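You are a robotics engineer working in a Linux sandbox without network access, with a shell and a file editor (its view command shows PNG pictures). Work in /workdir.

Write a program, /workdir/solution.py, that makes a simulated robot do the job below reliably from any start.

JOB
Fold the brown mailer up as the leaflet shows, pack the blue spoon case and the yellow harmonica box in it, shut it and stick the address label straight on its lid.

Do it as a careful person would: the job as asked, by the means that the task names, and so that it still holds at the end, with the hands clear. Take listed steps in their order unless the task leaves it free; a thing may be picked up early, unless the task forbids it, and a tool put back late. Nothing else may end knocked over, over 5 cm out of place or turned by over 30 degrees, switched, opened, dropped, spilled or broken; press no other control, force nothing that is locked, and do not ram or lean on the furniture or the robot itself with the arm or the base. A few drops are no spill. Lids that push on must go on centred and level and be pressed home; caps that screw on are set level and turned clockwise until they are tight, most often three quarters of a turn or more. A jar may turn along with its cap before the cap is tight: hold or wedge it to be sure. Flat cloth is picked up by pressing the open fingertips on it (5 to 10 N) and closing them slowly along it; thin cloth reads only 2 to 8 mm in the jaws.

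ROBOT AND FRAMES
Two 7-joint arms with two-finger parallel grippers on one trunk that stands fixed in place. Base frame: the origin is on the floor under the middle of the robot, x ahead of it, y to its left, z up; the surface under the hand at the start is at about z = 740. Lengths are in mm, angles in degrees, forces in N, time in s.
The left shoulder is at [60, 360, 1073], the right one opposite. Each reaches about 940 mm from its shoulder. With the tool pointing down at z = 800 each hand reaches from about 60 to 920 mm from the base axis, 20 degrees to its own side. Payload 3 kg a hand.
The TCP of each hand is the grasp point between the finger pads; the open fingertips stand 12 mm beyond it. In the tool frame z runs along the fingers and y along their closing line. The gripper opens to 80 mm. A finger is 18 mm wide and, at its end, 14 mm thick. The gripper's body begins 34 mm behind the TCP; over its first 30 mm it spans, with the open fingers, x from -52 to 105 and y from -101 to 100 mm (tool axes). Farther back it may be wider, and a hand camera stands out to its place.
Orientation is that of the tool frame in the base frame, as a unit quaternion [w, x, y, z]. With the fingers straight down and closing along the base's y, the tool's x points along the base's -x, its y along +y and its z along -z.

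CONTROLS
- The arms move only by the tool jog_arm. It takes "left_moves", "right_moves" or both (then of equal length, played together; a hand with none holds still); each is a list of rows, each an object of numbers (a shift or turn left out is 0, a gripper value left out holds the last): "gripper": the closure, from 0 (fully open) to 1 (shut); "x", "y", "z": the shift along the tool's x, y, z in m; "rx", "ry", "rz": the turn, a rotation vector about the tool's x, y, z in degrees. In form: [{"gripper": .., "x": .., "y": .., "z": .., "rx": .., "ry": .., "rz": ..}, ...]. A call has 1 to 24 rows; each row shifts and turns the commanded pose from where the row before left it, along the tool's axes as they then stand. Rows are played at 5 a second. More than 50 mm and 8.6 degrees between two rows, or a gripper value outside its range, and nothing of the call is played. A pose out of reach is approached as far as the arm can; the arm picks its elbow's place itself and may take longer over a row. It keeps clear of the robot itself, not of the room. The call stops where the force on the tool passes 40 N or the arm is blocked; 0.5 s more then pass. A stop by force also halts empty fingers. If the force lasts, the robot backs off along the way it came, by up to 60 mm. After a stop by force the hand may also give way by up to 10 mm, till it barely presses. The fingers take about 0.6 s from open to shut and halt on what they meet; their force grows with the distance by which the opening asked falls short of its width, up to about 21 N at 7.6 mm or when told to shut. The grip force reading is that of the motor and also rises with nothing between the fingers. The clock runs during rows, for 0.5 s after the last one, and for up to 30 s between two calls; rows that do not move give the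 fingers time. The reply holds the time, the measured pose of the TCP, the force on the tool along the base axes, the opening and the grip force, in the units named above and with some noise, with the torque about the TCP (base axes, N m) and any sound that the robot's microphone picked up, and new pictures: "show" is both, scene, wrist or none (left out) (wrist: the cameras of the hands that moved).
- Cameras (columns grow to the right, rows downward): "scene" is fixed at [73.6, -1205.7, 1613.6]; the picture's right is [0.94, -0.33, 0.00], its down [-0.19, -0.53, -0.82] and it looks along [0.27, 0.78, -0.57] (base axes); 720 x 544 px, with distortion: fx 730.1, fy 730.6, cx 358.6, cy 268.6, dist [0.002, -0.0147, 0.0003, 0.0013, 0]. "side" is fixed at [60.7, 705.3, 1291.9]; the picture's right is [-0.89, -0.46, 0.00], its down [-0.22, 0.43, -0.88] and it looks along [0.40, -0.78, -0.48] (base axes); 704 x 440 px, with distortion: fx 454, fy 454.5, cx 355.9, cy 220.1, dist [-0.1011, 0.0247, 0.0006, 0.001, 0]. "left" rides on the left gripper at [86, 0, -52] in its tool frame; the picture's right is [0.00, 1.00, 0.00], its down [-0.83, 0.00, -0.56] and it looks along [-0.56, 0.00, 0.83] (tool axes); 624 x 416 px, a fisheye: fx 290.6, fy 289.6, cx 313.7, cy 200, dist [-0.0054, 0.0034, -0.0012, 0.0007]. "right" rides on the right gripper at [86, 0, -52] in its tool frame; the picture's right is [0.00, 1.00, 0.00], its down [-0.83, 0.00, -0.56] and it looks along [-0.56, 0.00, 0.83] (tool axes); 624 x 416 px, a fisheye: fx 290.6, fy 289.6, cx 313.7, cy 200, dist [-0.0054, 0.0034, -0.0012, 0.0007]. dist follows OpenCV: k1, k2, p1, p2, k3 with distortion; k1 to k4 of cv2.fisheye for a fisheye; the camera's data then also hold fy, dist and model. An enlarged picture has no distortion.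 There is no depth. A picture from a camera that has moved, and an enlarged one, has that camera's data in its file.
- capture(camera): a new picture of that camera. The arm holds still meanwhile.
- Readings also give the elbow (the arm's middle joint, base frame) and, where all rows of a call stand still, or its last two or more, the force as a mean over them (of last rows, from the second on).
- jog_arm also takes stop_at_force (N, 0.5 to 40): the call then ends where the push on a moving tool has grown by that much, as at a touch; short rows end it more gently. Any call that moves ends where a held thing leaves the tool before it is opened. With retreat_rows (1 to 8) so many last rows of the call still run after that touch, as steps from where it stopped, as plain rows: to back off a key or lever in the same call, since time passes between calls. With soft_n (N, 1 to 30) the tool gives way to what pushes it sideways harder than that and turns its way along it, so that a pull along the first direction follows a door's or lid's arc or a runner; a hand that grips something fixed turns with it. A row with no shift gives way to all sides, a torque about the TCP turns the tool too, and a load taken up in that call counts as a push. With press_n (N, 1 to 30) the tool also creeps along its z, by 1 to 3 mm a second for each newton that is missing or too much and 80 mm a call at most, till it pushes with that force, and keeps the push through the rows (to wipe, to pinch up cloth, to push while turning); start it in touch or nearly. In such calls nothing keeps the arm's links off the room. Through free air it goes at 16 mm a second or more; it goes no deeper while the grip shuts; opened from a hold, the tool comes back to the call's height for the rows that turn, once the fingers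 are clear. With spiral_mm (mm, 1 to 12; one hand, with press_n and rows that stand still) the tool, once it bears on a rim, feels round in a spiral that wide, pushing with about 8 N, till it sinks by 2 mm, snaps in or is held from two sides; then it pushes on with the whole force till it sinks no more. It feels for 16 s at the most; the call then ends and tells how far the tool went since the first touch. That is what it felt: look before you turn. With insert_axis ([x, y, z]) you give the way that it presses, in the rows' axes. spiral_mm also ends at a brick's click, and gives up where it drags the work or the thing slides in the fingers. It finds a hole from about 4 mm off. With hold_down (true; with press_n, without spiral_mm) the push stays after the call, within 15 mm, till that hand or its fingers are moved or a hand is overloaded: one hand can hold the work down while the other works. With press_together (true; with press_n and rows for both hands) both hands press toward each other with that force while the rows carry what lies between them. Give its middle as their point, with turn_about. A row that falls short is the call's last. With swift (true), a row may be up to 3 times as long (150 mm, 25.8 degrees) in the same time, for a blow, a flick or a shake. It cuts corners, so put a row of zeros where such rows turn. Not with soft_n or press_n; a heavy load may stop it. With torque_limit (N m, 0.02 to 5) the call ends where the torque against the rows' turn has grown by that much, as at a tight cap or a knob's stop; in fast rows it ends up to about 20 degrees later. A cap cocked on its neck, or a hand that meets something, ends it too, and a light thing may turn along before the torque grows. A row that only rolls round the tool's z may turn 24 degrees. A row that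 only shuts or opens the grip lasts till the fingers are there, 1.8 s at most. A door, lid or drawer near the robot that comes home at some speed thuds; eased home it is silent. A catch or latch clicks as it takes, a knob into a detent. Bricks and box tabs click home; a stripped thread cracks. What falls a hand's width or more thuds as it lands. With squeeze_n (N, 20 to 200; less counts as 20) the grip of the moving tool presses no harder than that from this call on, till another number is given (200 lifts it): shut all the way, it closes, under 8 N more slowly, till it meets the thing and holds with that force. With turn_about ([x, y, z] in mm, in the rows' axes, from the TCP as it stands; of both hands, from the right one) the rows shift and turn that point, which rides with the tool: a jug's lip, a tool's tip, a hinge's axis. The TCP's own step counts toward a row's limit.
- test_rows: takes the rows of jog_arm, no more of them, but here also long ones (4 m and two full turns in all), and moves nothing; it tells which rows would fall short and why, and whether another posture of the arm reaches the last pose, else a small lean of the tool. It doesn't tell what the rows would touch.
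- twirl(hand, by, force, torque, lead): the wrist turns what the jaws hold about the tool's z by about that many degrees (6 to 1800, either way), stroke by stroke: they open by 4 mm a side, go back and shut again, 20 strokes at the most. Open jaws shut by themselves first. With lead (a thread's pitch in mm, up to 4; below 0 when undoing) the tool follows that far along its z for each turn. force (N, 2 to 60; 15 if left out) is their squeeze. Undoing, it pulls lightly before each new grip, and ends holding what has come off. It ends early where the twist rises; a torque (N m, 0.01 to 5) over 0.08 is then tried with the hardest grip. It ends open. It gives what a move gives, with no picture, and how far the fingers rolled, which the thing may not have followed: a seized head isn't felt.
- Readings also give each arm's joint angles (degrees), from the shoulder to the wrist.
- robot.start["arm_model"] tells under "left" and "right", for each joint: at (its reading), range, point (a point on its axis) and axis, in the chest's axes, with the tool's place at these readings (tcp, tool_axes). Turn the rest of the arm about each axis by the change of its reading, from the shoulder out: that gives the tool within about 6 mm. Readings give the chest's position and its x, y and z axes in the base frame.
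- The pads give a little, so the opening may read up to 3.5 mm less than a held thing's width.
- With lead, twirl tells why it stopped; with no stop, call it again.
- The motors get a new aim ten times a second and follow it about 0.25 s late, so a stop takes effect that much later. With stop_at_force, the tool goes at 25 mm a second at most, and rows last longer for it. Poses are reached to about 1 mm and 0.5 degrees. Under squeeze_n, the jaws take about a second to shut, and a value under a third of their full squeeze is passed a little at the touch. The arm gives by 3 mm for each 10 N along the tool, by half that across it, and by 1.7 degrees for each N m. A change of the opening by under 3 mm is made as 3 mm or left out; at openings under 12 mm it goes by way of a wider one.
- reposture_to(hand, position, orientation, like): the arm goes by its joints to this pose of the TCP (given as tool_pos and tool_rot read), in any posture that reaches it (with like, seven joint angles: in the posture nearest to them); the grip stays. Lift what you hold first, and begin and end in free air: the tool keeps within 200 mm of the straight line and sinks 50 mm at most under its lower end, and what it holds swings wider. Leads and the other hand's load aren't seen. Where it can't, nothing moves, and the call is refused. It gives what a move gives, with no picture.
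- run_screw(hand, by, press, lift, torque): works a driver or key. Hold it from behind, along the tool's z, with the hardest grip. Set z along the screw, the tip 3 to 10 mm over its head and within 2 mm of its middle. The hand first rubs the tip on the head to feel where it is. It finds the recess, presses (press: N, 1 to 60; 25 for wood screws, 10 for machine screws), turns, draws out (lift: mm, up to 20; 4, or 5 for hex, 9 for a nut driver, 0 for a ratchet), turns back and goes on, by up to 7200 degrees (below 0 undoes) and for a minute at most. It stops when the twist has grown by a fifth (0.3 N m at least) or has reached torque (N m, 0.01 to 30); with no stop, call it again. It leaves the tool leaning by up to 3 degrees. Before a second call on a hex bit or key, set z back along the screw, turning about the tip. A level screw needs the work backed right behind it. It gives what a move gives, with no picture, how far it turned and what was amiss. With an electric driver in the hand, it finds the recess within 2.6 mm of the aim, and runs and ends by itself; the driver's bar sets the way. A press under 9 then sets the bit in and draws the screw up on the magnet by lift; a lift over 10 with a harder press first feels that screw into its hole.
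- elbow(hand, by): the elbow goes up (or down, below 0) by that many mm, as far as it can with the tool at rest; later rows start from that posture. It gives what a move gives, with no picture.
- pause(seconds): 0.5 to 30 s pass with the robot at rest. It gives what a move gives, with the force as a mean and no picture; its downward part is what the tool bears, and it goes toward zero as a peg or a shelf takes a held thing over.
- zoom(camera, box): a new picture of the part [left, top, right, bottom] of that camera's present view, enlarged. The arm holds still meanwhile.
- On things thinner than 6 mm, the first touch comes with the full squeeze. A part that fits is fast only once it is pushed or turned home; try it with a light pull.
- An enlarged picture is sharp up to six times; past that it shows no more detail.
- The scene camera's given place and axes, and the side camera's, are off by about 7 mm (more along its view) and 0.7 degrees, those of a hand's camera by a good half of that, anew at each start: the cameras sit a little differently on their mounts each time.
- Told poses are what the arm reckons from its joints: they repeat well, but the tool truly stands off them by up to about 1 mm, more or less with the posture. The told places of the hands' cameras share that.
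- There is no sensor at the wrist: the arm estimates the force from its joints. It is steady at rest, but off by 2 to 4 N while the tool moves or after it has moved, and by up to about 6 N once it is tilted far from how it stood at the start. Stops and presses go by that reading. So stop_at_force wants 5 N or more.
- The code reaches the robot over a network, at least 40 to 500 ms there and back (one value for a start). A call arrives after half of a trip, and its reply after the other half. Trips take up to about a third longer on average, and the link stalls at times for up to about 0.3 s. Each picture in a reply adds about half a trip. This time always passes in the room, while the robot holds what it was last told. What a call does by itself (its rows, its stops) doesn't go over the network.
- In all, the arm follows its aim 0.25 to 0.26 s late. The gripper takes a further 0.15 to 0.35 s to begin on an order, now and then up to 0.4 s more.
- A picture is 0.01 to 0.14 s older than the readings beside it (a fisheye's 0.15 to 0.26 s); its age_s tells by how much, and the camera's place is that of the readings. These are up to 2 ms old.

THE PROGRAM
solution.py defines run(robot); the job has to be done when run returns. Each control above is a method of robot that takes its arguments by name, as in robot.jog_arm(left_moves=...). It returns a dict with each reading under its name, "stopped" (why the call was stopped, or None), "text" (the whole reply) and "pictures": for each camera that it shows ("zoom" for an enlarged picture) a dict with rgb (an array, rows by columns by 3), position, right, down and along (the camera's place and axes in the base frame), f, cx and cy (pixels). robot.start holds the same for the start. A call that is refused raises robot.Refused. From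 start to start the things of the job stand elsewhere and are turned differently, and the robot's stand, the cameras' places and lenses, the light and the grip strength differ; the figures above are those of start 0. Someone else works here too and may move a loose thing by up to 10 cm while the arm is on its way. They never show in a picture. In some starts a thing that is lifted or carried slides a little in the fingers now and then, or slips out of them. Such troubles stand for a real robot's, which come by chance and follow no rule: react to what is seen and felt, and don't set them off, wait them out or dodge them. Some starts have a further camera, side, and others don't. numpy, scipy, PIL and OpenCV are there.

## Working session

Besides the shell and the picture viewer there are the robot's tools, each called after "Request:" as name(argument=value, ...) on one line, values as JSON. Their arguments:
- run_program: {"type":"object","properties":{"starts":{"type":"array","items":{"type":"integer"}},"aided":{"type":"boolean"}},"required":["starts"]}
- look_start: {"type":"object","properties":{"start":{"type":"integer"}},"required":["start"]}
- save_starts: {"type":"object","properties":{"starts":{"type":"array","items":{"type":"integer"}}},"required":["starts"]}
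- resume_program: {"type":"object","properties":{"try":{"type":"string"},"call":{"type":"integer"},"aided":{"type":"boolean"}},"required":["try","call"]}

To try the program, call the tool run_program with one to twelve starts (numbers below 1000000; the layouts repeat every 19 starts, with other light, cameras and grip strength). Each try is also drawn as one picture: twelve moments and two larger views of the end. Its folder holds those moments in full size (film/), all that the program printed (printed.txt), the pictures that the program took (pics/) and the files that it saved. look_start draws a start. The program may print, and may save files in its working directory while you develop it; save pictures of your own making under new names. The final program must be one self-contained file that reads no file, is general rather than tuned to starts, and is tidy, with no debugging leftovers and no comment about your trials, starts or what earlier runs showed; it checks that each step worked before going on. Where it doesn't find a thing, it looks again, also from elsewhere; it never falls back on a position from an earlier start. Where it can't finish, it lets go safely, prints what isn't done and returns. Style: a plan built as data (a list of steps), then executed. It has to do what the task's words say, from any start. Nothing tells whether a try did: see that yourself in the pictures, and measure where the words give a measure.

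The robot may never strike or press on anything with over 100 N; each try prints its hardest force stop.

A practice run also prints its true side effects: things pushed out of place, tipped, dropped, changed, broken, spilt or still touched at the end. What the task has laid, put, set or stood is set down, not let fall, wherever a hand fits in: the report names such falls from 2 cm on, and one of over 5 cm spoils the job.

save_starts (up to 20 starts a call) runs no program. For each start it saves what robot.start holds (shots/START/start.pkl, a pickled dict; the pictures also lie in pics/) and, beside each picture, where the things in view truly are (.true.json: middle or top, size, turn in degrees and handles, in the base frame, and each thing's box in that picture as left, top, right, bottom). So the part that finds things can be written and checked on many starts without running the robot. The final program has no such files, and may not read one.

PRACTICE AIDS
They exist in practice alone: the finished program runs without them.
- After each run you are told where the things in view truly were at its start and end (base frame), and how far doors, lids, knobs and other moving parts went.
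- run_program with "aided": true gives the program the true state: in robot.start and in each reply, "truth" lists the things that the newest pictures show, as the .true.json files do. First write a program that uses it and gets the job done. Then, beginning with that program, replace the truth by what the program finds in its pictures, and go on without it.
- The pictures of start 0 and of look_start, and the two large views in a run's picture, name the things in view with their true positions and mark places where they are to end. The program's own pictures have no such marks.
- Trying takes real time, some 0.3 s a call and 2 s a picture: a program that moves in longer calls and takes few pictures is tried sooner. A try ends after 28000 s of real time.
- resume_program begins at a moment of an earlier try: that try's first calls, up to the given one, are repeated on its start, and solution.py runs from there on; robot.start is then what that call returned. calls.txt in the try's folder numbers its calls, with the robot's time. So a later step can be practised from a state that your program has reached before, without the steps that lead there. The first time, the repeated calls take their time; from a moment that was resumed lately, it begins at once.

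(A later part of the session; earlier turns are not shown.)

```bash
cd /workdir; cat v2/e_fold.py
```

```text
# ---------------------------------------------------------------- folding

FLAT_ROOM = [(-240, 240, -75, 75), (-170, 170, -130, 250), (-100, 100, 0, 310), (-30, 30, -150, 0)]
BACK_ROOM = [(-240, 240, -75, 75), (-170, 170, 0, 250), (-100, 100, 0, 310), (60, 240, 200, 340)]
SIDE_ROOM = [(-240, 240, -75, 75), (-200, 200, 0, 175)]
BOX_ROOM = [(-200, 200, -80, 200), (-120, 120, 0, 240)]


def drag(job, way):
    """Slide the blank along the frames, caged by a fingertip in each notch between back ear and lid wing.
    The fingertips feel for the table, and then keep just clear of it."""
    def notch(frame, side, out, z):
        return frame.tool(side, (133 + out, 133.5 + 0.6 * out, z), 0, width=0)

    job.travel({side: notch(job.box, side, 10, 15) for side in NAME}, 120)
    job.press({side: notch(job.box, side, 10, 0) for side in NAME}, 4)
    level = {side: job.pose(side).p[2] - TABLE - TIP + 1.7 for side in NAME}
    z = dict(level)
    job.move({side: [notch(job.box, side, 10, z[side])] for side in NAME})
    for frames in ([job.box], way[:3], way[3:6], way[6:]):
        for side in NAME:
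            z[side] += 0.7 * (level[side] + TABLE + TIP - job.pose(side).p[2])
        job.move({side: [notch(frame, side, 0, z[side]) for frame in frames] for side in NAME}, step=10)
        job.box = frames[-1]
    job.move({side: [notch(job.box, side, 4, z[side]), notch(job.box, side, 4, 20)] for side in NAME}, step=10)


def lay_square(job):
    site = job.site(FLAT_ROOM, 425, -40)
    for _ in range(4):
        job.look()
        if job.box.near(site, 12, 3):
            return
        drag(job, job.route(site))
    job.look()
    require(job.box.near(site, 30, 8), "the blank does not follow the fingertips")


def edge_push(box, v, z, lean=0):
    return box.tool(LEFT, (0, v, z), -90, (0, -lean), 0, (-9, 0, TIP))


def prise_front(job):
    """From touching the table, skim up to the flat front wall and lift its edge till the crease gives.
    The blank slides a little; gives the v at which the crease ends up."""
    def push(v, z):
        return edge_push(job.box, v, z)

    def tips():
        return job.box.local(job.pose(LEFT).p) + (0, 9, -TIP)

    table = z = tips()[2]
    job.go(LEFT, push(-131, z), step=0.7)
    while tips()[2] < table + 0.25 and z < table + 2:
        z += 0.3
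        job.go(LEFT, push(-131, z))
    idle = job.force(LEFT)
    for v in span(-128.5, -111, 2.5):
        job.go(LEFT, push(v, z), step=0.8)
        if (job.force(LEFT) - idle) @ job.box.R[:, 1] < -8.5:
            break
    #@ job.log('load', 0)
    crease = min(tips()[1] + 59, -59)
    job.go(LEFT, *(push(*arc((crease, z), crease - v, a, -1)) for a in (1.5, 3, 6, 10, 15, 20, 25, 30, 35, 40, 44)))
    #@ job.log('lift')
    _, v, height = tips()
    crease = np.clip(v + math.sqrt(max(59 ** 2 - (height - z) ** 2, 0)), -64, -48)
    job.go(LEFT, *(push(*arc((crease, z), radius, a, -1)) for radius, a in ((58, 38), (60, 32), (62, 26), (66, 20))),
           push(crease - 68, 18))
    return crease


def raise_front(job):
    """The right hand holds the floor down; the left one lifts the wall's edge by friction and folds it over."""
    box, crease = job.box, -64
    if job.bends["front"] > 75:
        return

    def hold(up):
        return box.tool(RIGHT, (0, 30, BOARD + up), -90, (0, 42), 60, (-9, 0, TIP))

    def fold(a):
        return edge_push(box, *arc((crease - 4, BOARD), 44, a, -1), np.interp(a, [70, 130], [20, 30]))

    job.travel({RIGHT: hold(20), LEFT: edge_push(box, -131, 20)}, 120)
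    job.move({RIGHT: [hold(4)], LEFT: [edge_push(box, -131, 4)]}, step=10)
    job.move({RIGHT: [hold(-4.5)], LEFT: [edge_push(box, -131, -3)]}, step=0.9)
    if job.bends["front"] < 9:
        crease = prise_front(job)
    job.go(LEFT, edge_push(box, crease - 68, 9, 20), edge_push(box, crease - 56, 9, 20), *map(fold, span(12, 164, 6)))
    job.wait(3)
    #@ job.log('over')
    job.go(LEFT, *map(fold, span(156, 70, 8)))
    job.go(RIGHT, hold(8), step=3)
    job.move({LEFT: [box.tool(LEFT, (60, -100, 120), -90, (5, -15))], RIGHT: [box.tool(RIGHT, (70, 40, 100), -90, (5, 25))]})
    job.bends.update({"front": 88, "left front ear": -30, "right front ear": -30})
    job.look(loose={"front": 8, "left front ear": 15, "right front ear": 15})
    require(job.shows({"front": 88}, {"front": 45}), "the front wall does not stand")


def front_grip(box, side, width=0, up=0):
    return box.tool(side, (76, -64, 47 + up), 0, (10, 0), width, TCP)


def take_front(job, side):
    if job.holds[side] == "front":
        return
    job.travel({side: front_grip(job.box, side, 40, 40)}, 120)
    job.go(side, front_grip(job.box, side, 40), step=15)
    job.grip(side, 0)
    job.wait(0.5)
    job.holds[side] = "front"
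    #@ job.log('pinch', 0)
    require(1.5 < job.pose(side).width < 6, "the front wall is not in the jaws")


def release(job, side):
    """Let go of the mailer, and stand by at the side."""
    what, job.holds[side] = job.holds[side], None
    if what == "tuck":
        job.go(side, *(tuck_grip(job.box, side, a, 92) for a in span(LID_HELD, LID_AT_REST, 4)))
        job.bends.update({"lid": LID_AT_REST - 90, "tuck": 64})
    if what == "rim":
        job.go(side, job.shifted(side, 8 * UP), step=3)
    elif what:
        job.grip(side, 40)
    if what:
        job.go(side, job.shifted(side, -45 * job.aim[side].R[:, 2]))
        standby = job.box.tool(side, (200, 120 if what == "tuck" else -30, 170 if what == "tuck" else 130), 0, (10, 0))
        job.go(side, *job.swing(side, job.aim[side], standby))


def carry(job, side, goal, loose=None):
    """Slide the mailer by its front wall, and keep hold of it."""
    take_front(job, side)
    if not job.box.near(goal, 10, 2):
        held, box = job.aim[side], job.box
        way = [place.at(0, 0, 1.5) for place in job.route(goal)] + [goal]
        job.go(side, *(box.carry(held, place) for place in way), step=20)
        job.box = goal
    job.raise_elbow(side)
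    job.look(loose=loose)
    require(1.5 < job.pose(side).width < 6, "the front wall has slipped out of the jaws")


def crease_back(job):
    """The right hand holds the back wall on the table while the left one swings the floor up by its front wall."""
    if job.bends["back"] > 18:
        return
    carry(job, LEFT, job.site(BACK_ROOM, 425, -40))
    box, held = job.box, job.aim[LEFT]
    hold = box.tool(RIGHT, (66, 92, BOARD), 90, (0, 18), 34, (9, 0, TIP))

    def lifted(a):
        return box.carry(held, box.tipped((0, 64, BOARD / 2), u=-a).tipped((0, -64, BOARD / 2), u=a / 6))

    job.travel({RIGHT: hold._replace(p=hold.p + 20 * UP)}, 140)
    job.press({RIGHT: hold}, 12)
    #@ job.log('held')
    job.go(LEFT, *map(lifted, span(0, 66, 4)))
    job.wait(3)
    #@ job.log('lifted')
    job.go(LEFT, *map(lifted, span(66, 40, 4)))
    job.go(RIGHT, job.shifted(RIGHT, 8 * UP), step=3)
    job.go(RIGHT, job.shifted(RIGHT, box.R @ (60, 0, 40)), job.shifted(RIGHT, box.R @ (200, 0, 100)))
    job.go(LEFT, *map(lifted, span(40, 0, 4)))
    job.bends.update({"front": 89, "back": 29})
    job.look(loose=HANGING_LID)
    require(job.shows({"back": 28}, {"back": 0}), "the back wall has not bent")


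def raise_back(job):
    """The left hand holds the floor down; the right one sweeps the lid far over, and the back wall with it."""
    if job.bends["back"] > 48:
        return
    site = job.site(BACK_ROOM, 425, -40)
    if not job.box.near(site, 30, 8):
        carry(job, LEFT, site, HANGING_LID)
    release(job, LEFT)
    box = job.box
    hold = box.tool(LEFT, (45, -12, BOARD), -90, (0, -22), 70, (9, 0, TIP))

    def behind(a, out=0):
        v, z = arc((64, BOARD / 2), 203, a)
        u, up = np.interp(a, [68, 90], [79, 65]), np.interp(a, [68, 90, 135], [-27, -5, 6])
        return box.tool(RIGHT, (u + out, v + 18 * sin(a), z + up), 0, (38, 0), 0)

    job.travel({LEFT: hold._replace(p=hold.p + box.R @ (0, 10, 25)), RIGHT: behind(20, 60)}, 170)
    job.press({LEFT: hold}, 15)
    job.go(RIGHT, behind(20), step=8)
    #@ job.log('under')
    job.go(RIGHT, *map(behind, span(20, 112, 3)))
    job.wait(8)
    #@ job.log('over')
    job.go(RIGHT, *map(behind, span(112, 50, 5)), behind(50, 90))
    job.go(LEFT, job.shifted(LEFT, 8 * UP), job.shifted(LEFT, box.R @ (0, 10, 25)), step=5)
    job.look(loose={**HANGING_LID, "back": (30, 45, 60)})
    require(job.bends["back"] > 45, "the back wall does not stand")


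HANGING_LID = {"back": 8, "lid": 3}

# Fingertip paths round the ears: u, v, z, the camera's azimuth, and the lean along u and v.
BACK_EAR = [(190, 108, 70, -10, 25, 8), (190, 108, 22, -10, 25, 8), (148, 108, 22, -10, 25, 8),
            (149, 83, 26, -10, 25, 8), (147, 66, 31, -20, 22, 5), (139, 52, 35, -30, 18, 3),
            (126, 41, 37, -40, 15, 0), (110, 35, 37, -48, 12, 0), (94, 35, 37, -58, 8, 0),
            (79, 41, 36, -70, 5, 0), (68, 54, 34, -80, 5, 0), (68, 58, 33, -80, 5, 0)]
FRONT_EAR = [(*point, 0, 10, 0) for point in [
    (137, -116, 80), (137, -116, 35), (148, -76, 35), (146, -53, 35), (136, -37, 35), (120, -26, 35),
    (106, -22, 35), (96, -20, 35), (84, -21, 35), (71, -27, 35), (68, -31, 35)]]


def fold_ears(job, side):
    """Bend both ears of one side far inward, so that they spring back to square."""
    release(job, side)
    carry(job, -side, job.site(SIDE_ROOM + [(side * 190, side * 325, 55, 125)], 520, 0), HANGING_LID)
    ears = [NAME[side] + " back ear", NAME[side] + " front ear"]
    for way in (BACK_EAR, FRONT_EAR):
        poses = [job.box.tool(side, (u, v, z), camera, lean, 0) for u, v, z, camera, *lean in way]
        job.travel({side: poses[0]}, 110)
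        job.go(side, *poses[1:-4], step=12)
        job.go(side, *poses[-4:], step=8)
        job.wait(3)
        #@ job.log('ear')
        job.go(side, *poses[:-7:-1], poses[-6]._replace(p=poses[-6].p + job.box.R @ (side * 20, 0, 60)))
    job.bends.update(dict.fromkeys(ears, 92))
    job.look(loose=HANGING_LID)
    for ear in ears:
        require(job.shows({ear: 92}, {ear: -20}), f"the {ear} is not turned in")


def take_ear(job, side):
    """Pinch a back ear and set the back wall upright by it."""
    def grip(width, wall=job.bends["back"], up=0):
        return job.box.tipped((0, 64, BOARD / 2), u=wall - 90).tool(side, (100, 28, 43 + up), -90, (0, -8), width, TCP)

    job.travel({side: grip(36)._replace(p=job.box.world((side * 100, 30, 110)))}, 110)
    job.go(side, grip(36, up=25), grip(36), step=12)
    job.grip(side, 0)
    job.holds[side] = "ear"
    job.go(side, *(grip(0, a) for a in span(job.bends["back"], 97, 4)))
    #@ job.log('righted')
    require(1.5 < job.pose(side).width < 6, "the back ear is not in the jaws")
    job.bends.update({"back": 92})


def fold_side(job, side):
    """The other hand rolls the mailer so that this one gets under the side; it raises the wall, folds
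    the inner wall down between its fingers, and presses the tabs into their slots."""
    box, held = job.box, job.aim[-side]

    def holder(roll):
        return box.carry(held, box.tipped((-side * 103, 0, 0), v=-side * roll))

    def finger(u, z, camera, lean, width=0):
        return box.tool(side, (u, -29, z), camera, (lean, 0), width, (0, width / 2, TIP))

    def jaws(*way):
        return [finger(u, z, -90, lean, width) for u, z, lean, width in way]

    def astride(z, width):
        return box.tool(side, (100, -29, z), -90, width=width)

    job.travel({side: finger(255, 110, 0, 25)}, 120)
    job.move({side: [finger(255, 100, 0, 25), finger(250, 90, 0, 25)], -side: [holder(12), holder(24)]}, step=12)
    #@ job.log('rolled')
    job.go(side, finger(212, 90, 0, 25), finger(205, 108, 0, 25), step=8)
    job.move({side: [finger(u, z, 0, 25) for u, z in ((197, 115), (186, 111), (177, 96), (162, 86))],
              -side: [holder(a) for a in (18, 12, 6, 0)]}, step=4)
    job.go(side, finger(147, 98, -30, 25), finger(120, 108, -60, 30),
           *jaws((87, 104, 35, 0), (83, 100, 36, 25), (80, 96, 36, 60)), step=5)
    #@ job.log('open')
    job.go(side, *jaws((73, 85, 35, 60), (62, 65, 32, 58)), step=4)
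    job.go(side, *jaws((60, 52, 26, 55), (58, 38, 20, 53), (60, 25, 12, 48), (70, 19, 4, 36)), step=3)
    #@ job.log('240')
    job.go(side, *jaws((80, 17, 0, 26)), step=2)
    #@ job.log('250')
    job.clicks = 0
    for _ in range(3):
        job.go(side, *jaws((87, 19.5, 0, 18)), step=1.5)
        job.go(side, *jaws((97.5, 24, 2, 4)), step=1.5)
        #@ job.log('shut')
        require(7 < job.pose(side).width < 16, f"the {NAME[side]} wall is not in the jaws")
        z = 12
        while not job.clicks and z > -1 and job.force(side)[2] < 29:
            job.go(side, *jaws((97.5, z, 0, 4)), step=1)
            #@ job.log(f'z{z:.0f}', 0)
            z -= np.clip((32 - job.force(side)[2]) / 3.3, 1, 4)
        job.go(side, astride(17, 16))
        if job.clicks:
            break
    require(job.clicks, f"the tabs of the {NAME[side]} side do not click home")
    job.bends.update({NAME[side] + part: 90 for part in (" wall", " top", " inner")}, back=90, front=90, lid=0)
    job.go(side, astride(9.5, 16), step=1.5)
    #@ job.log('seated')
    job.go(side, astride(20, 26))
    job.go(side, astride(90, 26))


def fold_first_side(job):
    if job.bends["right wall"] < 90:
        take_front(job, RIGHT)
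        take_ear(job, LEFT)
        release(job, RIGHT)
        job.look(loose={"back": 3})
        fold_side(job, RIGHT)
        job.look()


def fold_second_side(job):
    if job.bends["left wall"] < 90:
        take_front(job, RIGHT)
        release(job, LEFT)
        job.look()
        fold_side(job, LEFT)
```

```bash
cd /workdir; cat v2/d_job.py; cat v2/z_dev.py
```

```text
# ---------------------------------------------------------------- what the robot knows

def watching(frame, side, height=230):
    """From here the hand's camera overlooks the frame."""
    x, y, _ = frame.world((0, 20, 0))
    return Frame(max(x, 440), y, SQUARE).tool(side, (140, 0, height), 0, width=80)


class Job(Arms):
    """The arms, with what has been seen and what each hand holds."""

    def __init__(self, robot):
        super().__init__(robot)
        self.trims = {side: np.zeros(6) for side in NAME}
        self.holds = dict.fromkeys(NAME)
        self.box = None         # the mailer's frame
        self.bends = {}         # its creases
        self.clear = None       # bare table, over GRID
        self.seen = {}          # where the other things were last seen
        self.face = None        # the label's print
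        self.views = []

    def photograph(self, *sides):
        self.wait(0.5)
        self.views = [View(self.call("capture", camera=NAME[side])["pictures"][NAME[side]], side, self.trims)
                      for side in sides]
        return self.views

    def look(self, *sides, loose=None):
        """Find the mailer anew with these hands, and measure the bends named in `loose`: each is given
        with its spread, or with several angles at which it may stand."""
        sides = sides or [side for side in NAME if not self.holds[side]]
        loose = loose or {}
        spreads = {key: 8 if np.ndim(value) else value for key, value in loose.items()}
        doubts = {key: value for key, value in loose.items() if np.ndim(value)}
        guesses = [{**self.bends, **dict(zip(doubts, angles))} for angles in zip(*doubts.values())]
        for height in (230, 330):
            self.rise({side: watching(self.box, side, height) for side in sides})
            views = self.photograph(*sides)
            fits = [fit(views, MAILER, self.box, bends, spreads) for bends in guesses or [self.bends]]
            found = max(fits, key=lambda f: f.support["all"])
            if found.support["all"] < 0.5:
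                start = nearby(views[0], MAILER, self.box, found.bends)
                fits += [fit(views, MAILER, start, bends, spreads) for bends in guesses or [self.bends]]
                found = max(fits, key=lambda f: f.support["all"])
            #@ self.fitted(found)
            if found.support["all"] > 0.3:
                self.box, self.bends = found.frame, found.bends
                return
        raise Trouble("the mailer is not to be seen as it should lie")

    def outline(self, view, bends=()):
        return view.cover(MAILER.loops(self.box, {**self.bends, **dict(bends)}, view.eye))

    def shows(self, bends, instead):
        """Whether the last pictures show the mailer with these bends rather than with the others."""
        votes = area = 0
        for view in self.views:
            a, b = self.outline(view, bends), self.outline(view, instead)
            votes += ((a - b) * view.surfaces(np.maximum(a, b))).sum()
            area += np.abs(a - b).sum()
        #@ print(f'      shows {list(bends)[0]} {votes / (area + 1):.2f} of {area:.0f}')
        return votes > -0.1 * area

    def site(self, patches, x, y):
        """The square place nearest to x, y where the patches (u0, u1, v0, v1) fall on bare table."""
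        kernel = stencil([np.array(oblong(*patch)) @ turn(z=SQUARE)[:2, :2].T for patch in patches], 400)
        blocked = cv2.filter2D(np.float32(~self.clear), -1, np.float32(kernel))
        cost = 1.5 * blocked + np.linalg.norm((GRID - (x, y)) * (2.5, 1), axis=-1) + 1e4 * (GRID[..., 0] > 560)
        #@ print('      site', GRID.reshape(-1, 2)[cost.argmin()], 'blocked', round(blocked.flat[cost.argmin()]))
        return Frame(*GRID.reshape(-1, 2)[cost.argmin()], SQUARE)

    def route(self, goal):
        """Frames on a way to the goal along which the mailer sweeps as little as may be but bare table."""
        points = self.box.local(np.concatenate(MAILER.loops(self.box, self.bends, 2000 * UP)))
        low = points[points[:, 2] < 40]
        blocked = cv2.dilate(np.uint8(~self.clear), np.ones((5, 5), np.uint8))

        def way(via):
            return [a.toward(b, part) for a, b in ((self.box, via), (via, goal)) for part in span(0, 1, 0.2)[1:]]

        def cost(via):
            cells = (np.concatenate([frame.world(low) for frame in way(via)])[:, :2] - GRID[0, 0]) / CELL
            swept = np.ravel_multi_index(np.round(cells).astype(int).T[::-1], blocked.shape, mode="clip")
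            legs = np.linalg.norm([via.origin - self.box.origin, via.origin - goal.origin], axis=1)
            return blocked.flat[np.unique(swept)].sum() + 0.4 * np.hypot(legs, 10).sum()

        shifts = span(-75, 75, 25)
        via = min((self.box.toward(goal, part).at(u, v) for part in (0.5, 0.2, 0.8) for u in shifts for v in shifts),
                  key=cost)
        #@ print('      via', self.box.origin[:2], round(self.box.yaw), via.origin[:2], goal.origin[:2], 'cost %.0f instead of %.0f' % (cost(via), cost(self.box.toward(goal, .5))))
        return way(via)


def detect(views, shape, z, period, allowed=True):
    """The frame of a thing that lies flat on the plane z, or None."""
    fits = [fit([view], shape, start, reaches=(8, 5, 3, 3))
            for start, view in candidates(views, shape, z, period, allowed)[:4]]
    found = max(fits, key=lambda f: f.support["all"])
    #@ print(f'      {shape.name} at', found.frame.origin, 'supports', *['%.2f' % f.support['all'] for f in fits])
    return found.frame if found.support["all"] > 0.5 else None


def find(job, shape, side, z, above):
    """Look at a thing from the pose `above` it till it is seen twice in the same place.
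    Where it is missing, look over the table from high up."""
    lookouts = [Frame(x, -side * y, SQUARE).tool(side, (0, 0, 340), camera, width=80)
                for x, y, camera in ((480, 330, -90), (520, 120, -90), (520, 200, 180), (480, 480, -90), (500, -60, 0))]
    for _ in range(10):
        place = job.seen[shape.name]
        require(place or lookouts, f"{shape.name} was not found")
        job.travel({side: above(place) if place else lookouts.pop(0)}, z + 130)
        found = job.seen[shape.name] = detect(job.photograph(side), shape, z, 180, REACH)
        #@ job.spotted(shape, found)
        if found and place and np.linalg.norm(found.origin - place.origin) < 25:
            return found
    raise Trouble(f"{shape.name} does not lie still")


def survey(job):
    """Find the blank, trim the hand cameras on it, and map the bare table and the other things."""
    views = []
    for x, y in ((480, -40), (420, -140), (560, 40)):
        over = Frame(x, y, SQUARE)
        job.travel({side: over.tool(side, (200, 0, 370), -90, (0, 15), 80) for side in NAME}, 250)
        views += job.photograph(*NAME)
        job.box = detect(job.views, MAILER, 0, 360)
        if job.box:
            break
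    require(job.box, "the flat mailer was not found")
    x, y, _ = job.box.world((0, 40, 0))
    over = Frame(np.clip(x, 440, 560), np.clip(y, -140, 40), SQUARE)
    for camera, height in ((65, 250), (0, 290)):
        job.travel({side: over.tool(side, (170, 0, height), camera, width=80) for side in NAME}, 250)
        views += job.photograph(*NAME)
    found = fit(views, MAILER, job.box, trim=True)
    #@ job.fitted(found); print('      trims', job.trims[LEFT], job.trims[RIGHT])
    require(found.support["all"] > 0.7, "the views of the blank disagree")
    job.box, job.bends = found.frame, found.bends

    bare = sum(np.float32(plan_view(view, view.surfaces(job.outline(view)), 0) < -0.5) for view in views) > 0
    blank = np.zeros(bare.shape, np.uint8)
    for loop in MAILER.loops(job.box, {}, UP * 2000):
        cv2.fillPoly(blank, [np.round((loop[:, :2] - GRID[0, 0]) / CELL).astype(np.int32)], 1)
    clear = cv2.morphologyEx(blank | bare, cv2.MORPH_CLOSE, np.ones((5, 5), np.uint8))
    job.clear = cv2.morphologyEx(clear, cv2.MORPH_OPEN, np.ones((7, 7), np.uint8)) > 0
    for shape, z in ((SPOON_CASE, TRAY), (HARMONICA_BOX, TRAY), (LABEL, FEEDER)):
        job.seen[shape.name] = detect(views, shape, z, 180, ~job.clear & REACH)
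        #@ job.spotted(shape, job.seen[shape.name])
    #@ job.save_map()




import json, pickle, base64, traceback
from PIL import Image
np.set_printoptions(precision=1, suppress=True, linewidth=170)
import builtins
def print(*a):
    with open('log.txt', 'a') as f: builtins.print(*a, file=f)
    t = str(a[0])
    if not t.startswith(('[', '==', '  ')): builtins.print(t[:110])
TRUE = {'the spoon case': 'blue spoon case', 'the harmonica box': 'yellow harmonica box', 'the label': 'address label'}
def ab(k):
    k = k.replace('brown mailer ', '').replace('outer wall', 'wall').replace('wall top', 'top').replace('inner wall', 'inner').replace('lid wing', 'wing').replace('tuck flap', 'tuck').replace('front wall', 'front').replace('back wall', 'back').split()
    return ''.join(w[0] for w in k[:-1]) + k[-1][:4]
class Job(Job):
    KEEP = 'aim trims holds box bends clear seen face truth prev n'.split()
    def __init__(s, robot):
        super().__init__(robot); s.truth = {}; s.prev = {}; s.n = 0; s.first = 0; s.note(robot.start); s.k = 0; s.fresh = set()
        if RESUME:
            st = pickle.loads(base64.b64decode(RESUME)); s.first = st.pop('step')
            def frame(a):
                if a is None: return None
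                f = Frame(0, 0, 0); f.origin, f.R = a; return f
            st['aim'] = {k: Pose(*a) for k, a in st['aim'].items()}; st['box'] = frame(st['box']); st['seen'] = {k: frame(a) for k, a in st['seen'].items()}
            st['clear'] = np.unpackbits(st['clear'])[:GRID[..., 0].size].reshape(GRID.shape[:2]) > 0
            s.__dict__.update(st)
    def begin(s, number, step):
        if number < s.first or number > LAST + 1: return True
        if number > 0:
            st = {k: getattr(s, k) for k in s.KEEP}; raw = lambda f: f and (f.origin, f.R)
            st.update(step=number, aim={k: tuple(a) for k, a in s.aim.items()}, box=raw(s.box), seen={k: raw(f) for k, f in s.seen.items()}, clear=np.packbits(s.clear))
            pickle.dump(st, open(f'state{number}.pkl', 'wb'))
        if number > LAST or not step: return True
        print(f'== {number} {step.name} (call {s.n}, {s.state["time"]:.0f} s)', s.shoved())
    def shoved(s):
        o = ''
        for k, t in s.truth.items():
            if any(w in k for w in ('tray', 'feeder', 'leaflet')):
                now = np.r_[t['centre'][:2], t['yaw']]; d = now - s.prev.setdefault('at ' + k, now)
                if np.abs(d).max() > 3: o += f' SHOVED {k} {d}'; s.prev['at ' + k] = now
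        return o
    def note(s, r):
        t = r.get('truth')
        if t:
            if isinstance(t, dict): t = t.get('things', t)
            for x in t: s.truth[x['name']] = dict(x, n=s.n)
    def call(s, control, **a):
        r = super().call(control, **a); s.n += 1; s.note(r)
        extra = [l for l in r['text'].split('\n') if l.strip() and not l.startswith(('truth', 'time:', 'left_', 'right_', 'chest ', 'left joints', 'right joints', 'stops so far'))]
        if extra and control not in ('capture', 'zoom', 'elbow'): print(f'  TEXT[{s.n}]', ' | '.join(extra)[:160])
        with open('trace.jsonl', 'a') as f:
            f.write(json.dumps([s.n, control, [t.name + ':' + str(t.lineno) for t in traceback.extract_stack()[-5:-1]]] + [[s.state.get(h + k) for k in ('_tool_pos', '_tool_rot', '_contact_force', '_width', '_joint angles')] for h in NAME.values()], default=lambda x: x.tolist()) + '\n')
        return r
    def changes(s):
        now = {ab(k): v['now'] for k, v in s.truth.items() if 'now' in v}
        d = {k: v for k, v in now.items() if abs(v - s.prev.get(k, 0)) > (0.9 if k[1:] in ('top', 'inne') else 2.5)}; s.prev.update(d)
        o = ' '.join(f'{k}={v:.0f}' for k, v in d.items()); m = s.truth.get('brown mailer')
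        if m and s.box and m['n'] > s.n - 3: o = 'box(%.0f %.0f %.0f|%.0f|%s) ' % (*s.box.local(np.array(m['centre'], float)), wrap(m['yaw'] - s.box.yaw), m.get('tilt')) + o
        return o
    def log(s, tag, pic=1):
        if pic and LOGS:
            for c in ('scene', 'side')[:LOGS]:
                try: s.robot.start['pictures'][c] if not RESUME else 0; s.call('capture', camera=c)
                except (Trouble, KeyError): pass
        F = s.box
        print(f'[{s.n}] {tag:7s}', *[NAME[h][0].upper() + '(%.0f %.0f %.0f)F(%.0f %.0f %.0f)w%.0f q%.0f,%.0f,%.0f' % (*F.local(s.pose(h).p), *F.R.T @ s.force(h), s.pose(h).width, *s.joints(h)[[2, 4, 5]]) for h in NAME], s.changes())
    def fitted(s, r):
        keep, s.box = s.box, r.frame
        print(f'[{s.n}] look    sup {r.support["all"]:.2f} moved(%.0f %.0f|%.1f)' % (*keep.local(r.frame.origin)[:2], wrap(r.frame.yaw - keep.yaw)), *[f'{ab(k)}~{v:.0f}' for k, v in r.bends.items() if abs(v - s.bends.get(k, 0)) > .5], '|', s.changes()); s.box = keep
        s.overlay(MAILER, r)
    def overlay(s, shape, r):
        for view in s.views:
            im = np.ascontiguousarray(view.lens['rgb']).copy()
            for l in shape.loops(r.frame, r.bends, view.eye): cv2.polylines(im, [np.round(view.pixels(l) * 8).astype(np.int32)], True, (255, 0, 255), 1, cv2.LINE_AA, 3)
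            Image.fromarray(im).save(f'fit{s.n:03d}{NAME[view.side][0]}.jpg', quality=88)
        pickle.dump(dict(views=[(v.lens, v.side) for v in s.views], trims=s.trims, frame=(r.frame.origin, r.frame.R), bends=r.bends, truth=s.truth, shape=shape.name), open(f'fit{s.n:03d}.pkl', 'wb'))
    def spotted(s, shape, F):
        t = s.truth.get(TRUE[shape.name])
        print(f'[{s.n}] {shape.name}', 'NOT FOUND' if not F else t and 'off (%.1f %.1f %.1f|%.1f) tilt %s' % (*F.local(np.array(t['centre'], float)), wrap(t['yaw'] - F.yaw, 180), t.get('tilt')) or F.origin)
        if F: s.overlay(shape, Fit(F, {}, {}))
    def save_map(s): Image.fromarray(np.uint8(s.clear.T[::-1, ::-1]) * 255).save('map.png')
    def failed(s):
        print('   at', [t.name + ':' + str(t.lineno) for t in traceback.extract_tb(__import__('sys').exc_info()[2])][1:4])
        if s.box: s.log('FAILED')
```

```bash
cd /workdir; cat v2/f_pack.py; cat v2/g_close.py
```

```text
# ---------------------------------------------------------------- the lid

LID_AT_REST = 25    # how far over level the lid stands once it has been laid back
LID_HELD = 5        # and how far while its wings are folded
OPEN_LID = {"lid": 8, "tuck": 12}
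ANY_OPEN_LID = {"lid": (0, -20, -42, -65), "tuck": (0, 20, 42, 64)}
ANY_LID = {"lid": (-65, -35, -5, 25, 55, 90), "tuck": (64, 64, 70, 75, 80, 90)}


def lid_frame(box, rise):
    """The mailer's frame turned with the lid, which stands `rise` over level behind the box."""
    return box.tipped((0, 64, HINGE), u=rise)


def tuck_grip(box, side, rise, slope, width=0, out=0):
    """The jaws along the tuck flap, which stands `slope` over level."""
    flap = lid_frame(box, rise).tipped((0, 188.7, HINGE), u=slope - rise - 90)
    return flap.tool(side, (52, 188.7, HINGE + 36 + out), 0, (8, 0), width, TCP)


def take_tuck(job, side, slope):
    rise = 90 + job.bends["lid"]
    job.travel({side: tuck_grip(job.box, side, rise, slope, 70, 45)}, 210)
    job.go(side, tuck_grip(job.box, side, rise, slope, 70), step=15)
    job.grip(side, 0)
    job.wait(0.5)
    job.holds[side] = "tuck"
    #@ job.log('tuck')
    require(1.5 < job.pose(side).width < 6, "the tuck flap is not in the jaws")
    return rise


def lay_lid_back(job):
    """Bend the lid far back, out of the way of the hands; that also creases its tuck flap."""
    carry(job, RIGHT, job.site(BOX_ROOM, 470, 0))
    rise = take_tuck(job, LEFT, 90)
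    job.go(LEFT, *(tuck_grip(job.box, LEFT, a, 92) for a in span(rise, -22, 6)), carrying=True)
    job.wait(2)
    #@ job.log('back')
    job.go(LEFT, *(tuck_grip(job.box, LEFT, a, 92) for a in span(-22, LID_HELD, 6)))
    require(1.5 < job.pose(LEFT).width < 6, "the tuck flap has slipped out of the jaws")


def fold_wing(job, side):
    """The other hand holds the lid level by its tuck flap; this one folds the wing far over."""
    release(job, side)
    if job.holds[-side] != "tuck":
        rise = take_tuck(job, -side, 92)
        job.go(-side, *(tuck_grip(job.box, -side, a, 92) for a in span(rise, LID_HELD, 5)))
    lid, wing = lid_frame(job.box, LID_HELD), NAME[side] + " wing"

    def finger(u, z, lean=35):
        return lid.tool(side, (u, 142, HINGE + z), 0, (lean, 0), 0, (-9, 0, TIP))

    def fold(a):
        return finger(*arc((92, 0), 39, a), np.interp(a, [45, 110, 160], [35, 25, 5]))

    job.travel({side: finger(160, 30)}, 130)
    job.go(side, finger(155, -22), finger(128, -22), step=12)
    job.go(side, finger(127, 0), finger(122, 26), step=6)
    job.go(side, *map(fold, span(45, 160, 8)))
    job.wait(3)
    #@ job.log('wing')
    job.go(side, *map(fold, span(150, 70, 10)), finger(160, 80, 25))
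    job.bends[wing] = 95
    release(job, -side)
    job.look(loose=OPEN_LID)
    require(job.shows({wing: 95}, {wing: 30}), f"the {wing} does not stand")


# ---------------------------------------------------------------- packing

def hold_rim(job, side):
    """Steady the box under a fingertip on its side wall."""
    hold = job.box.tool(side, (99.5, -44, RIM), 0, (38, 0), 0, (9, 0, TIP))
    if job.holds[side] != "rim" or np.linalg.norm(job.pose(side).p - hold.p) > 5:
        job.travel({side: hold._replace(p=hold.p + 25 * UP)}, 120)
        job.press({side: hold}, 9)
        job.holds[side] = "rim"


def over(frame, height, width=80):
    """The left hand above a thing that lies along the frame's u."""
    return frame.at(0, 0, 0, wrap(frame.yaw + 60, 180) - 60 - frame.yaw).tool(LEFT, (0, 0, height), 0, width=width)


def pick(job, shape):
    """Take one of the goods near its top, so that the hand will clear the box's rim; gives the pose of the grip."""
    for _ in range(3):
        place = find(job, shape, LEFT, TRAY, lambda place: over(place, 110))
        job.go(LEFT, over(place, shape.height + 20, shape.width + 22))
        close = fit(job.photograph(LEFT), shape, place, loose={"z": 3}, reaches=(12, 8, 5, 3))
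        #@ print('      close support %.2f' % close.support['all'], place.local(close.frame.origin)); job.spotted(shape, close.frame)
        if close.support["all"] > 0.15 and close.frame.near(place, 10, 6):
            break
    grip = over(place, shape.height - 12, shape.width + 22)
    job.go(LEFT, grip, step=12)
    job.grip(LEFT, 0)
    job.wait(0.5)
    #@ job.log('got', 0)
    require(has(job, shape), f"{shape.name} is not in the jaws")
    return grip


def has(job, shape):
    return abs(job.pose(LEFT).width - shape.width + 1) < 4


def pack(job, shape, v):
    """Set one of the goods down on the box's floor, at v."""
    if job.holds[RIGHT] != "rim":
        release(job, RIGHT)
    job.look(loose=OPEN_LID)
    hold_rim(job, RIGHT)
    grip = pick(job, shape)

    def inside(z, width=0, out=0):
        return job.box.tool(LEFT, (out, v, BOARD + shape.height - 12 + z), 0, width=width)

    try:
        job.go(LEFT, job.shifted(LEFT, 25 * UP), step=10, carrying=True)
        job.travel({LEFT: inside(75, out=250)}, 90, carrying=True)
        job.go(LEFT, inside(75), step=30, carrying=True)
        job.go(LEFT, inside(25), step=10, carrying=True)
        job.go(LEFT, inside(3), step=5, carrying=True)
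        #@ job.log('down')
        require(has(job, shape), f"{shape.name} has slipped out of the jaws")
    except Trouble:
        if has(job, shape):
            job.travel({LEFT: grip._replace(width=0)}, 110, step=15)
        raise
    job.grip(LEFT, shape.width + 5)
    job.go(LEFT, inside(20, None), step=8)
    job.go(LEFT, inside(85, None), step=15)
    #@ job.log('put'); job.spotted(shape, job.box)


def push_back(job, shape, v):
    """Slide what lies in the box to v, to make room for the fingers."""
    def fingers(v, z):
        return job.box.tool(LEFT, (0, v, z), 0, width=0)

    end = v - shape.width / 2 - 13
    job.look(loose=OPEN_LID)
    hold_rim(job, RIGHT)
    job.travel({LEFT: fingers(-31, 80)}, 105)
    job.go(LEFT, fingers(-31, 70))
    job.go(LEFT, fingers(-31, 19), step=10)
    job.go(LEFT, fingers(end, 19), step=4)
    #@ job.log('pushed')
    job.go(LEFT, fingers(end - 6, 19), fingers(end - 6, 100), step=15)
    #@ job.log('up'); job.spotted(shape, job.box)


# ---------------------------------------------------------------- shutting

def crease_tuck(job):
    """Bring the lid up by its tuck flap, and bend the flap well in on the way."""
    if job.bends["lid"] > -40:
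        return
    release(job, RIGHT)
    job.look(loose=OPEN_LID)
    hold_rim(job, LEFT)
    rise = take_tuck(job, RIGHT, 92)

    def raised(a, width=0, out=0):
        return tuck_grip(job.box, RIGHT, a, np.interp(a, [25, 100], [92, 150]), width, out)

    job.go(RIGHT, *map(raised, span(rise, 100, 5)), carrying=True)
    job.wait(2)
    #@ job.log('100')
    job.go(RIGHT, *map(raised, span(100, 70, 5)))
    job.grip(RIGHT, 60)
    job.go(RIGHT, raised(70, 60, 50))
    job.holds[RIGHT] = None
    job.look(loose={"lid": (-65, -40, -18), "tuck": (64, 60, 55)})
    require(job.bends["lid"] > -40, "the lid has not come up")


# The back finger's way with the lid: the lid's angle, the finger's distance from its edge, and its slant to it.
LID_WAY = [(-40, 15, 85), (-20, 15, 70), (0, 15, 50), (15, 22, 38), (30, 30, 25), (44, 47, 14), (54, 47, 14)]


def shut(job):
    """The right hand takes the lid and its tuck flap between its fingers, and steers the flap into the box;
    the left one steadies the box, and then backs it."""
    box = job.box

    def astride(v, z, width, lean=0):
        return box.tool(RIGHT, (10, v, z), 0, (5, lean), width, (0, -width / 2, TIP))

    def on_lid(past, inset, slant, width):
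        """The back finger on the lid, which stands `past` beyond upright; the front one before the flap."""
        v, z = arc((64, HINGE), 124.7 - inset, 90 + past)
        return astride(v + 1.4 * cos(past), z + 1.4 * sin(past), width, 90 - past - slant)

    def backstop(v, z, u=30):
        return box.tool(LEFT, (u, v, z), 90, (0, 38), 80, (-9, 0, TIP))

    hold_rim(job, LEFT)
    way = [entry for entry in LID_WAY[:-1] if entry[0] > job.bends["lid"] - 14] or LID_WAY[-1:]
    first, past = on_lid(*way[0], 80), way[-1][0]
    behind = first._replace(p=first.p + box.R @ (0, 35 * cos(way[0][0]), 35 * max(sin(way[0][0]), 0)))
    job.travel({RIGHT: behind._replace(p=behind.p - 48 * behind.R[:, 2])}, 235)
    job.go(RIGHT, behind, step=12)
    job.go(RIGHT, *(on_lid(*entry, 80) for entry in way), step=6)
    #@ job.log('44')
    job.go(RIGHT, *(on_lid(past, 47, 14 + 22 * part, 80 - 34 * part) for part in span(0, 1, 0.1)))
    #@ job.log('folded')
    job.go(LEFT, job.shifted(LEFT, 8 * UP), box.tool(LEFT, (160, -44, 90), 0, (38, 0), 0), step=10)
    job.holds[LEFT] = None
    job.move({LEFT: [box.tool(LEFT, (170, 130, 90), 0, (30, 0), 0)], RIGHT: [on_lid(54, 47, 36, 46)]})
    job.go(LEFT, *job.swing(LEFT, job.aim[LEFT], backstop(130, 60, 70)), backstop(110, 45))
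    job.go(LEFT, backstop(66, 42), step=5)
    #@ job.log('stop')
    job.go(RIGHT, *(on_lid(a, 47, 36, 43) for a in span(54, 75, 2)))
    #@ job.log('75')
    job.go(RIGHT, *(on_lid(75 + 5 * part, 47, 36 - 30 * part, 46 + 14 * part) for part in span(0, 1, 0.1)))
    job.go(RIGHT, astride(-10, 80, 40), astride(-36, 82, 0), step=10)
    #@ job.log('sprung')
    job.go(RIGHT, astride(-36, 59.5, 0), step=1.5)
    job.wait(2)
    #@ job.log('pressed')
    job.move({RIGHT: [astride(-36, 130, 0)], LEFT: [backstop(110, 80)]}, step=10)
    job.look(loose={"lid": (55, 90), "tuck": (80, 90)})
    require(job.bends["lid"] > 82, "the lid has sprung open")
    job.bends.update({"lid": 90, "tuck": 90})


# ---------------------------------------------------------------- the label

LABEL_PLACE = 20    # the leaflet shows the label upright, this far right of the lid's middle


def label_grip(label, side, u, z, width, lean):
    """The jaws from the side over the label's free end, the lower fingertip at u, z."""
    return label.tool(side, (u, -37, z), -90, (lean, 0), width, (0, width / 2, TIP))


def upright(label):
    """The label lies on its feeder with its top away from the robot."""
    return label.at(0, 0, 0, wrap(label.yaw - SQUARE, 180) + SQUARE - label.yaw)


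def label_spot(job):
    return job.box.at(LABEL_PLACE, 1, RIM - 0.8)


def label_on_lid(job):
    """Where the last pictures show the label on the lid, or None."""
    found = fit(job.views, LABEL, label_spot(job), loose={"z": 2}, reaches=(20, 12, 8, 5, 3, 3))
    #@ print('      on lid %.2f' % found.support['all'], label_spot(job).local(found.frame.origin), '%.1f' % wrap(found.frame.yaw - job.box.yaw))
    return found.frame if found.support["all"] > 0.5 else None


def peel_label(job):
    """Take the label off its feeder, with the hand that has room for it."""
    label = upright(find(job, LABEL, RIGHT, FEEDER, lambda place: upright(place).tool(RIGHT, (0, 50, 125), -90, width=80)))
    job.face = job.views[0].face(label, -3)
    wrist = label.world((190, -37, 0))
    side = RIGHT if math.hypot(wrist[0] - 60, wrist[1] + 360) > 325 else LEFT
    if side == LEFT:
        job.travel({RIGHT: Pose(np.array([450.0, -640.0, TABLE + 360]), attitude(-135), 80)}, 260)

    def jaws(u, z, width):
        return label_grip(label, side, u, z, width, 48)

    job.travel({side: jaws(60, 45, 30)}, 190)
    job.go(side, jaws(45, 9, 30), jaws(17, 3, 30), step=8)
    job.go(side, *(jaws(17, 3 + (30 - width) * 0.2, width) for width in span(24, 0, 6)))
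    job.holds[side] = "label"
    #@ job.log('pinch')
    job.go(side, jaws(10, 35, 0), jaws(5, 60, 0), step=3)
    job.go(side, jaws(5, 95, 0))
    #@ job.log('peeled')


def lay_label(job):
    """One hand lays the label's free edge on the lid, and the other pins it there."""
    if "label" not in job.holds.values():
        job.look()
        if job.face is not None and label_on_lid(job):
            return
        peel_label(job)
    side = LEFT if job.holds[LEFT] == "label" else RIGHT

    def jaws(u, z, v=0):
        return label_grip(label_spot(job).at(side * 5, v), side, u, z, 0, 32)

    def pin(v, z):
        return label_spot(job).tool(-side, (4, v, z), 90, (0, 35), 26, (9, 0, TIP))

    job.travel({side: jaws(-7, 58)}, 170)
    job.look()
    job.go(side, jaws(-7, 58))
    spot = label_spot(job)
    job.travel({-side: spot.tool(-side, (130, 30, 110), 0, (10, 0), 80)}, 150)
    hanging = spot.at(-side * 11, 0, 36.5).tipped((0, 0, 0), v=-side * 61)
    seen = recognise(job.photograph(-side)[0], job.face, hanging)
    #@ job.spotted(LABEL, hanging)
    if not seen:
        job.holds[side] = None
        raise Trouble("the label is not in the jaws")
    level = seen.carry(jaws(-7, 58), hanging)

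    def trued(u, z, width=0, v=0):
        return Pose(level.p + jaws(u, z, v).p - jaws(-7, 58).p, level.R, width)

    job.go(side, level)
    job.go(-side, spot.tool(-side, (200, 100, 90), 0, (10, 0)))
    job.go(-side, *job.swing(-side, job.aim[-side], pin(120, 70)))
    #@ job.log('over')
    job.go(side, trued(-7, 44), trued(3, 36), trued(9, 24), step=2)
    #@ job.log('laid'); job.spotted(LABEL, spot)
    job.go(-side, pin(36, 35), pin(36, 10), step=12)
    job.press({-side: pin(36, 0)}, 10)
    job.grip(side, 8)
    job.holds[side] = None
    job.go(side, trued(16, 22, 8, -28), step=2)
    #@ job.log('away'); job.spotted(LABEL, spot)
    job.move({side: [trued(30, 40, 8, -35), trued(160, 90, 8, -35)], -side: [pin(36, 8), pin(36, 40)]}, step=15)
    job.look()
    require(label_on_lid(job), "the label does not lie on the lid")


def press_label(job):
    """Press the label on all over, and see that it and the lid lie as they should."""
    label = label_on_lid(job)
    require(label, "the label does not lie on the lid")
    u, v, _ = job.box.local(label.origin)
    spot = job.box.at(u, v, RIM - 2.3)

    def dab(u, v, z):
        return spot.tool(RIGHT, (u, v, z + v * 0.026), 0, width=0)

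    job.travel({LEFT: spot.tool(LEFT, (220, 0, 230), 0), RIGHT: dab(0, 0, 10)}, 110)
    for u, v in itertools.product((-24, -8, 8, 24), (33, 0, -33)):
        job.go(RIGHT, *(dab(u, v, z) for z in (5, 5, 0, -3, -3, -3, 5)))
    job.go(RIGHT, job.shifted(RIGHT, 60 * UP))
    job.look(loose={"lid": (55, 90), "tuck": (80, 90)})
    require(job.bends["lid"] > 82, "the lid has sprung open")
    label = label_on_lid(job)
    #@ job.spotted(LABEL, label_spot(job))
    require(label and abs(wrap(label.yaw - job.box.yaw)) < 5, "the label does not lie straight on the lid")
```

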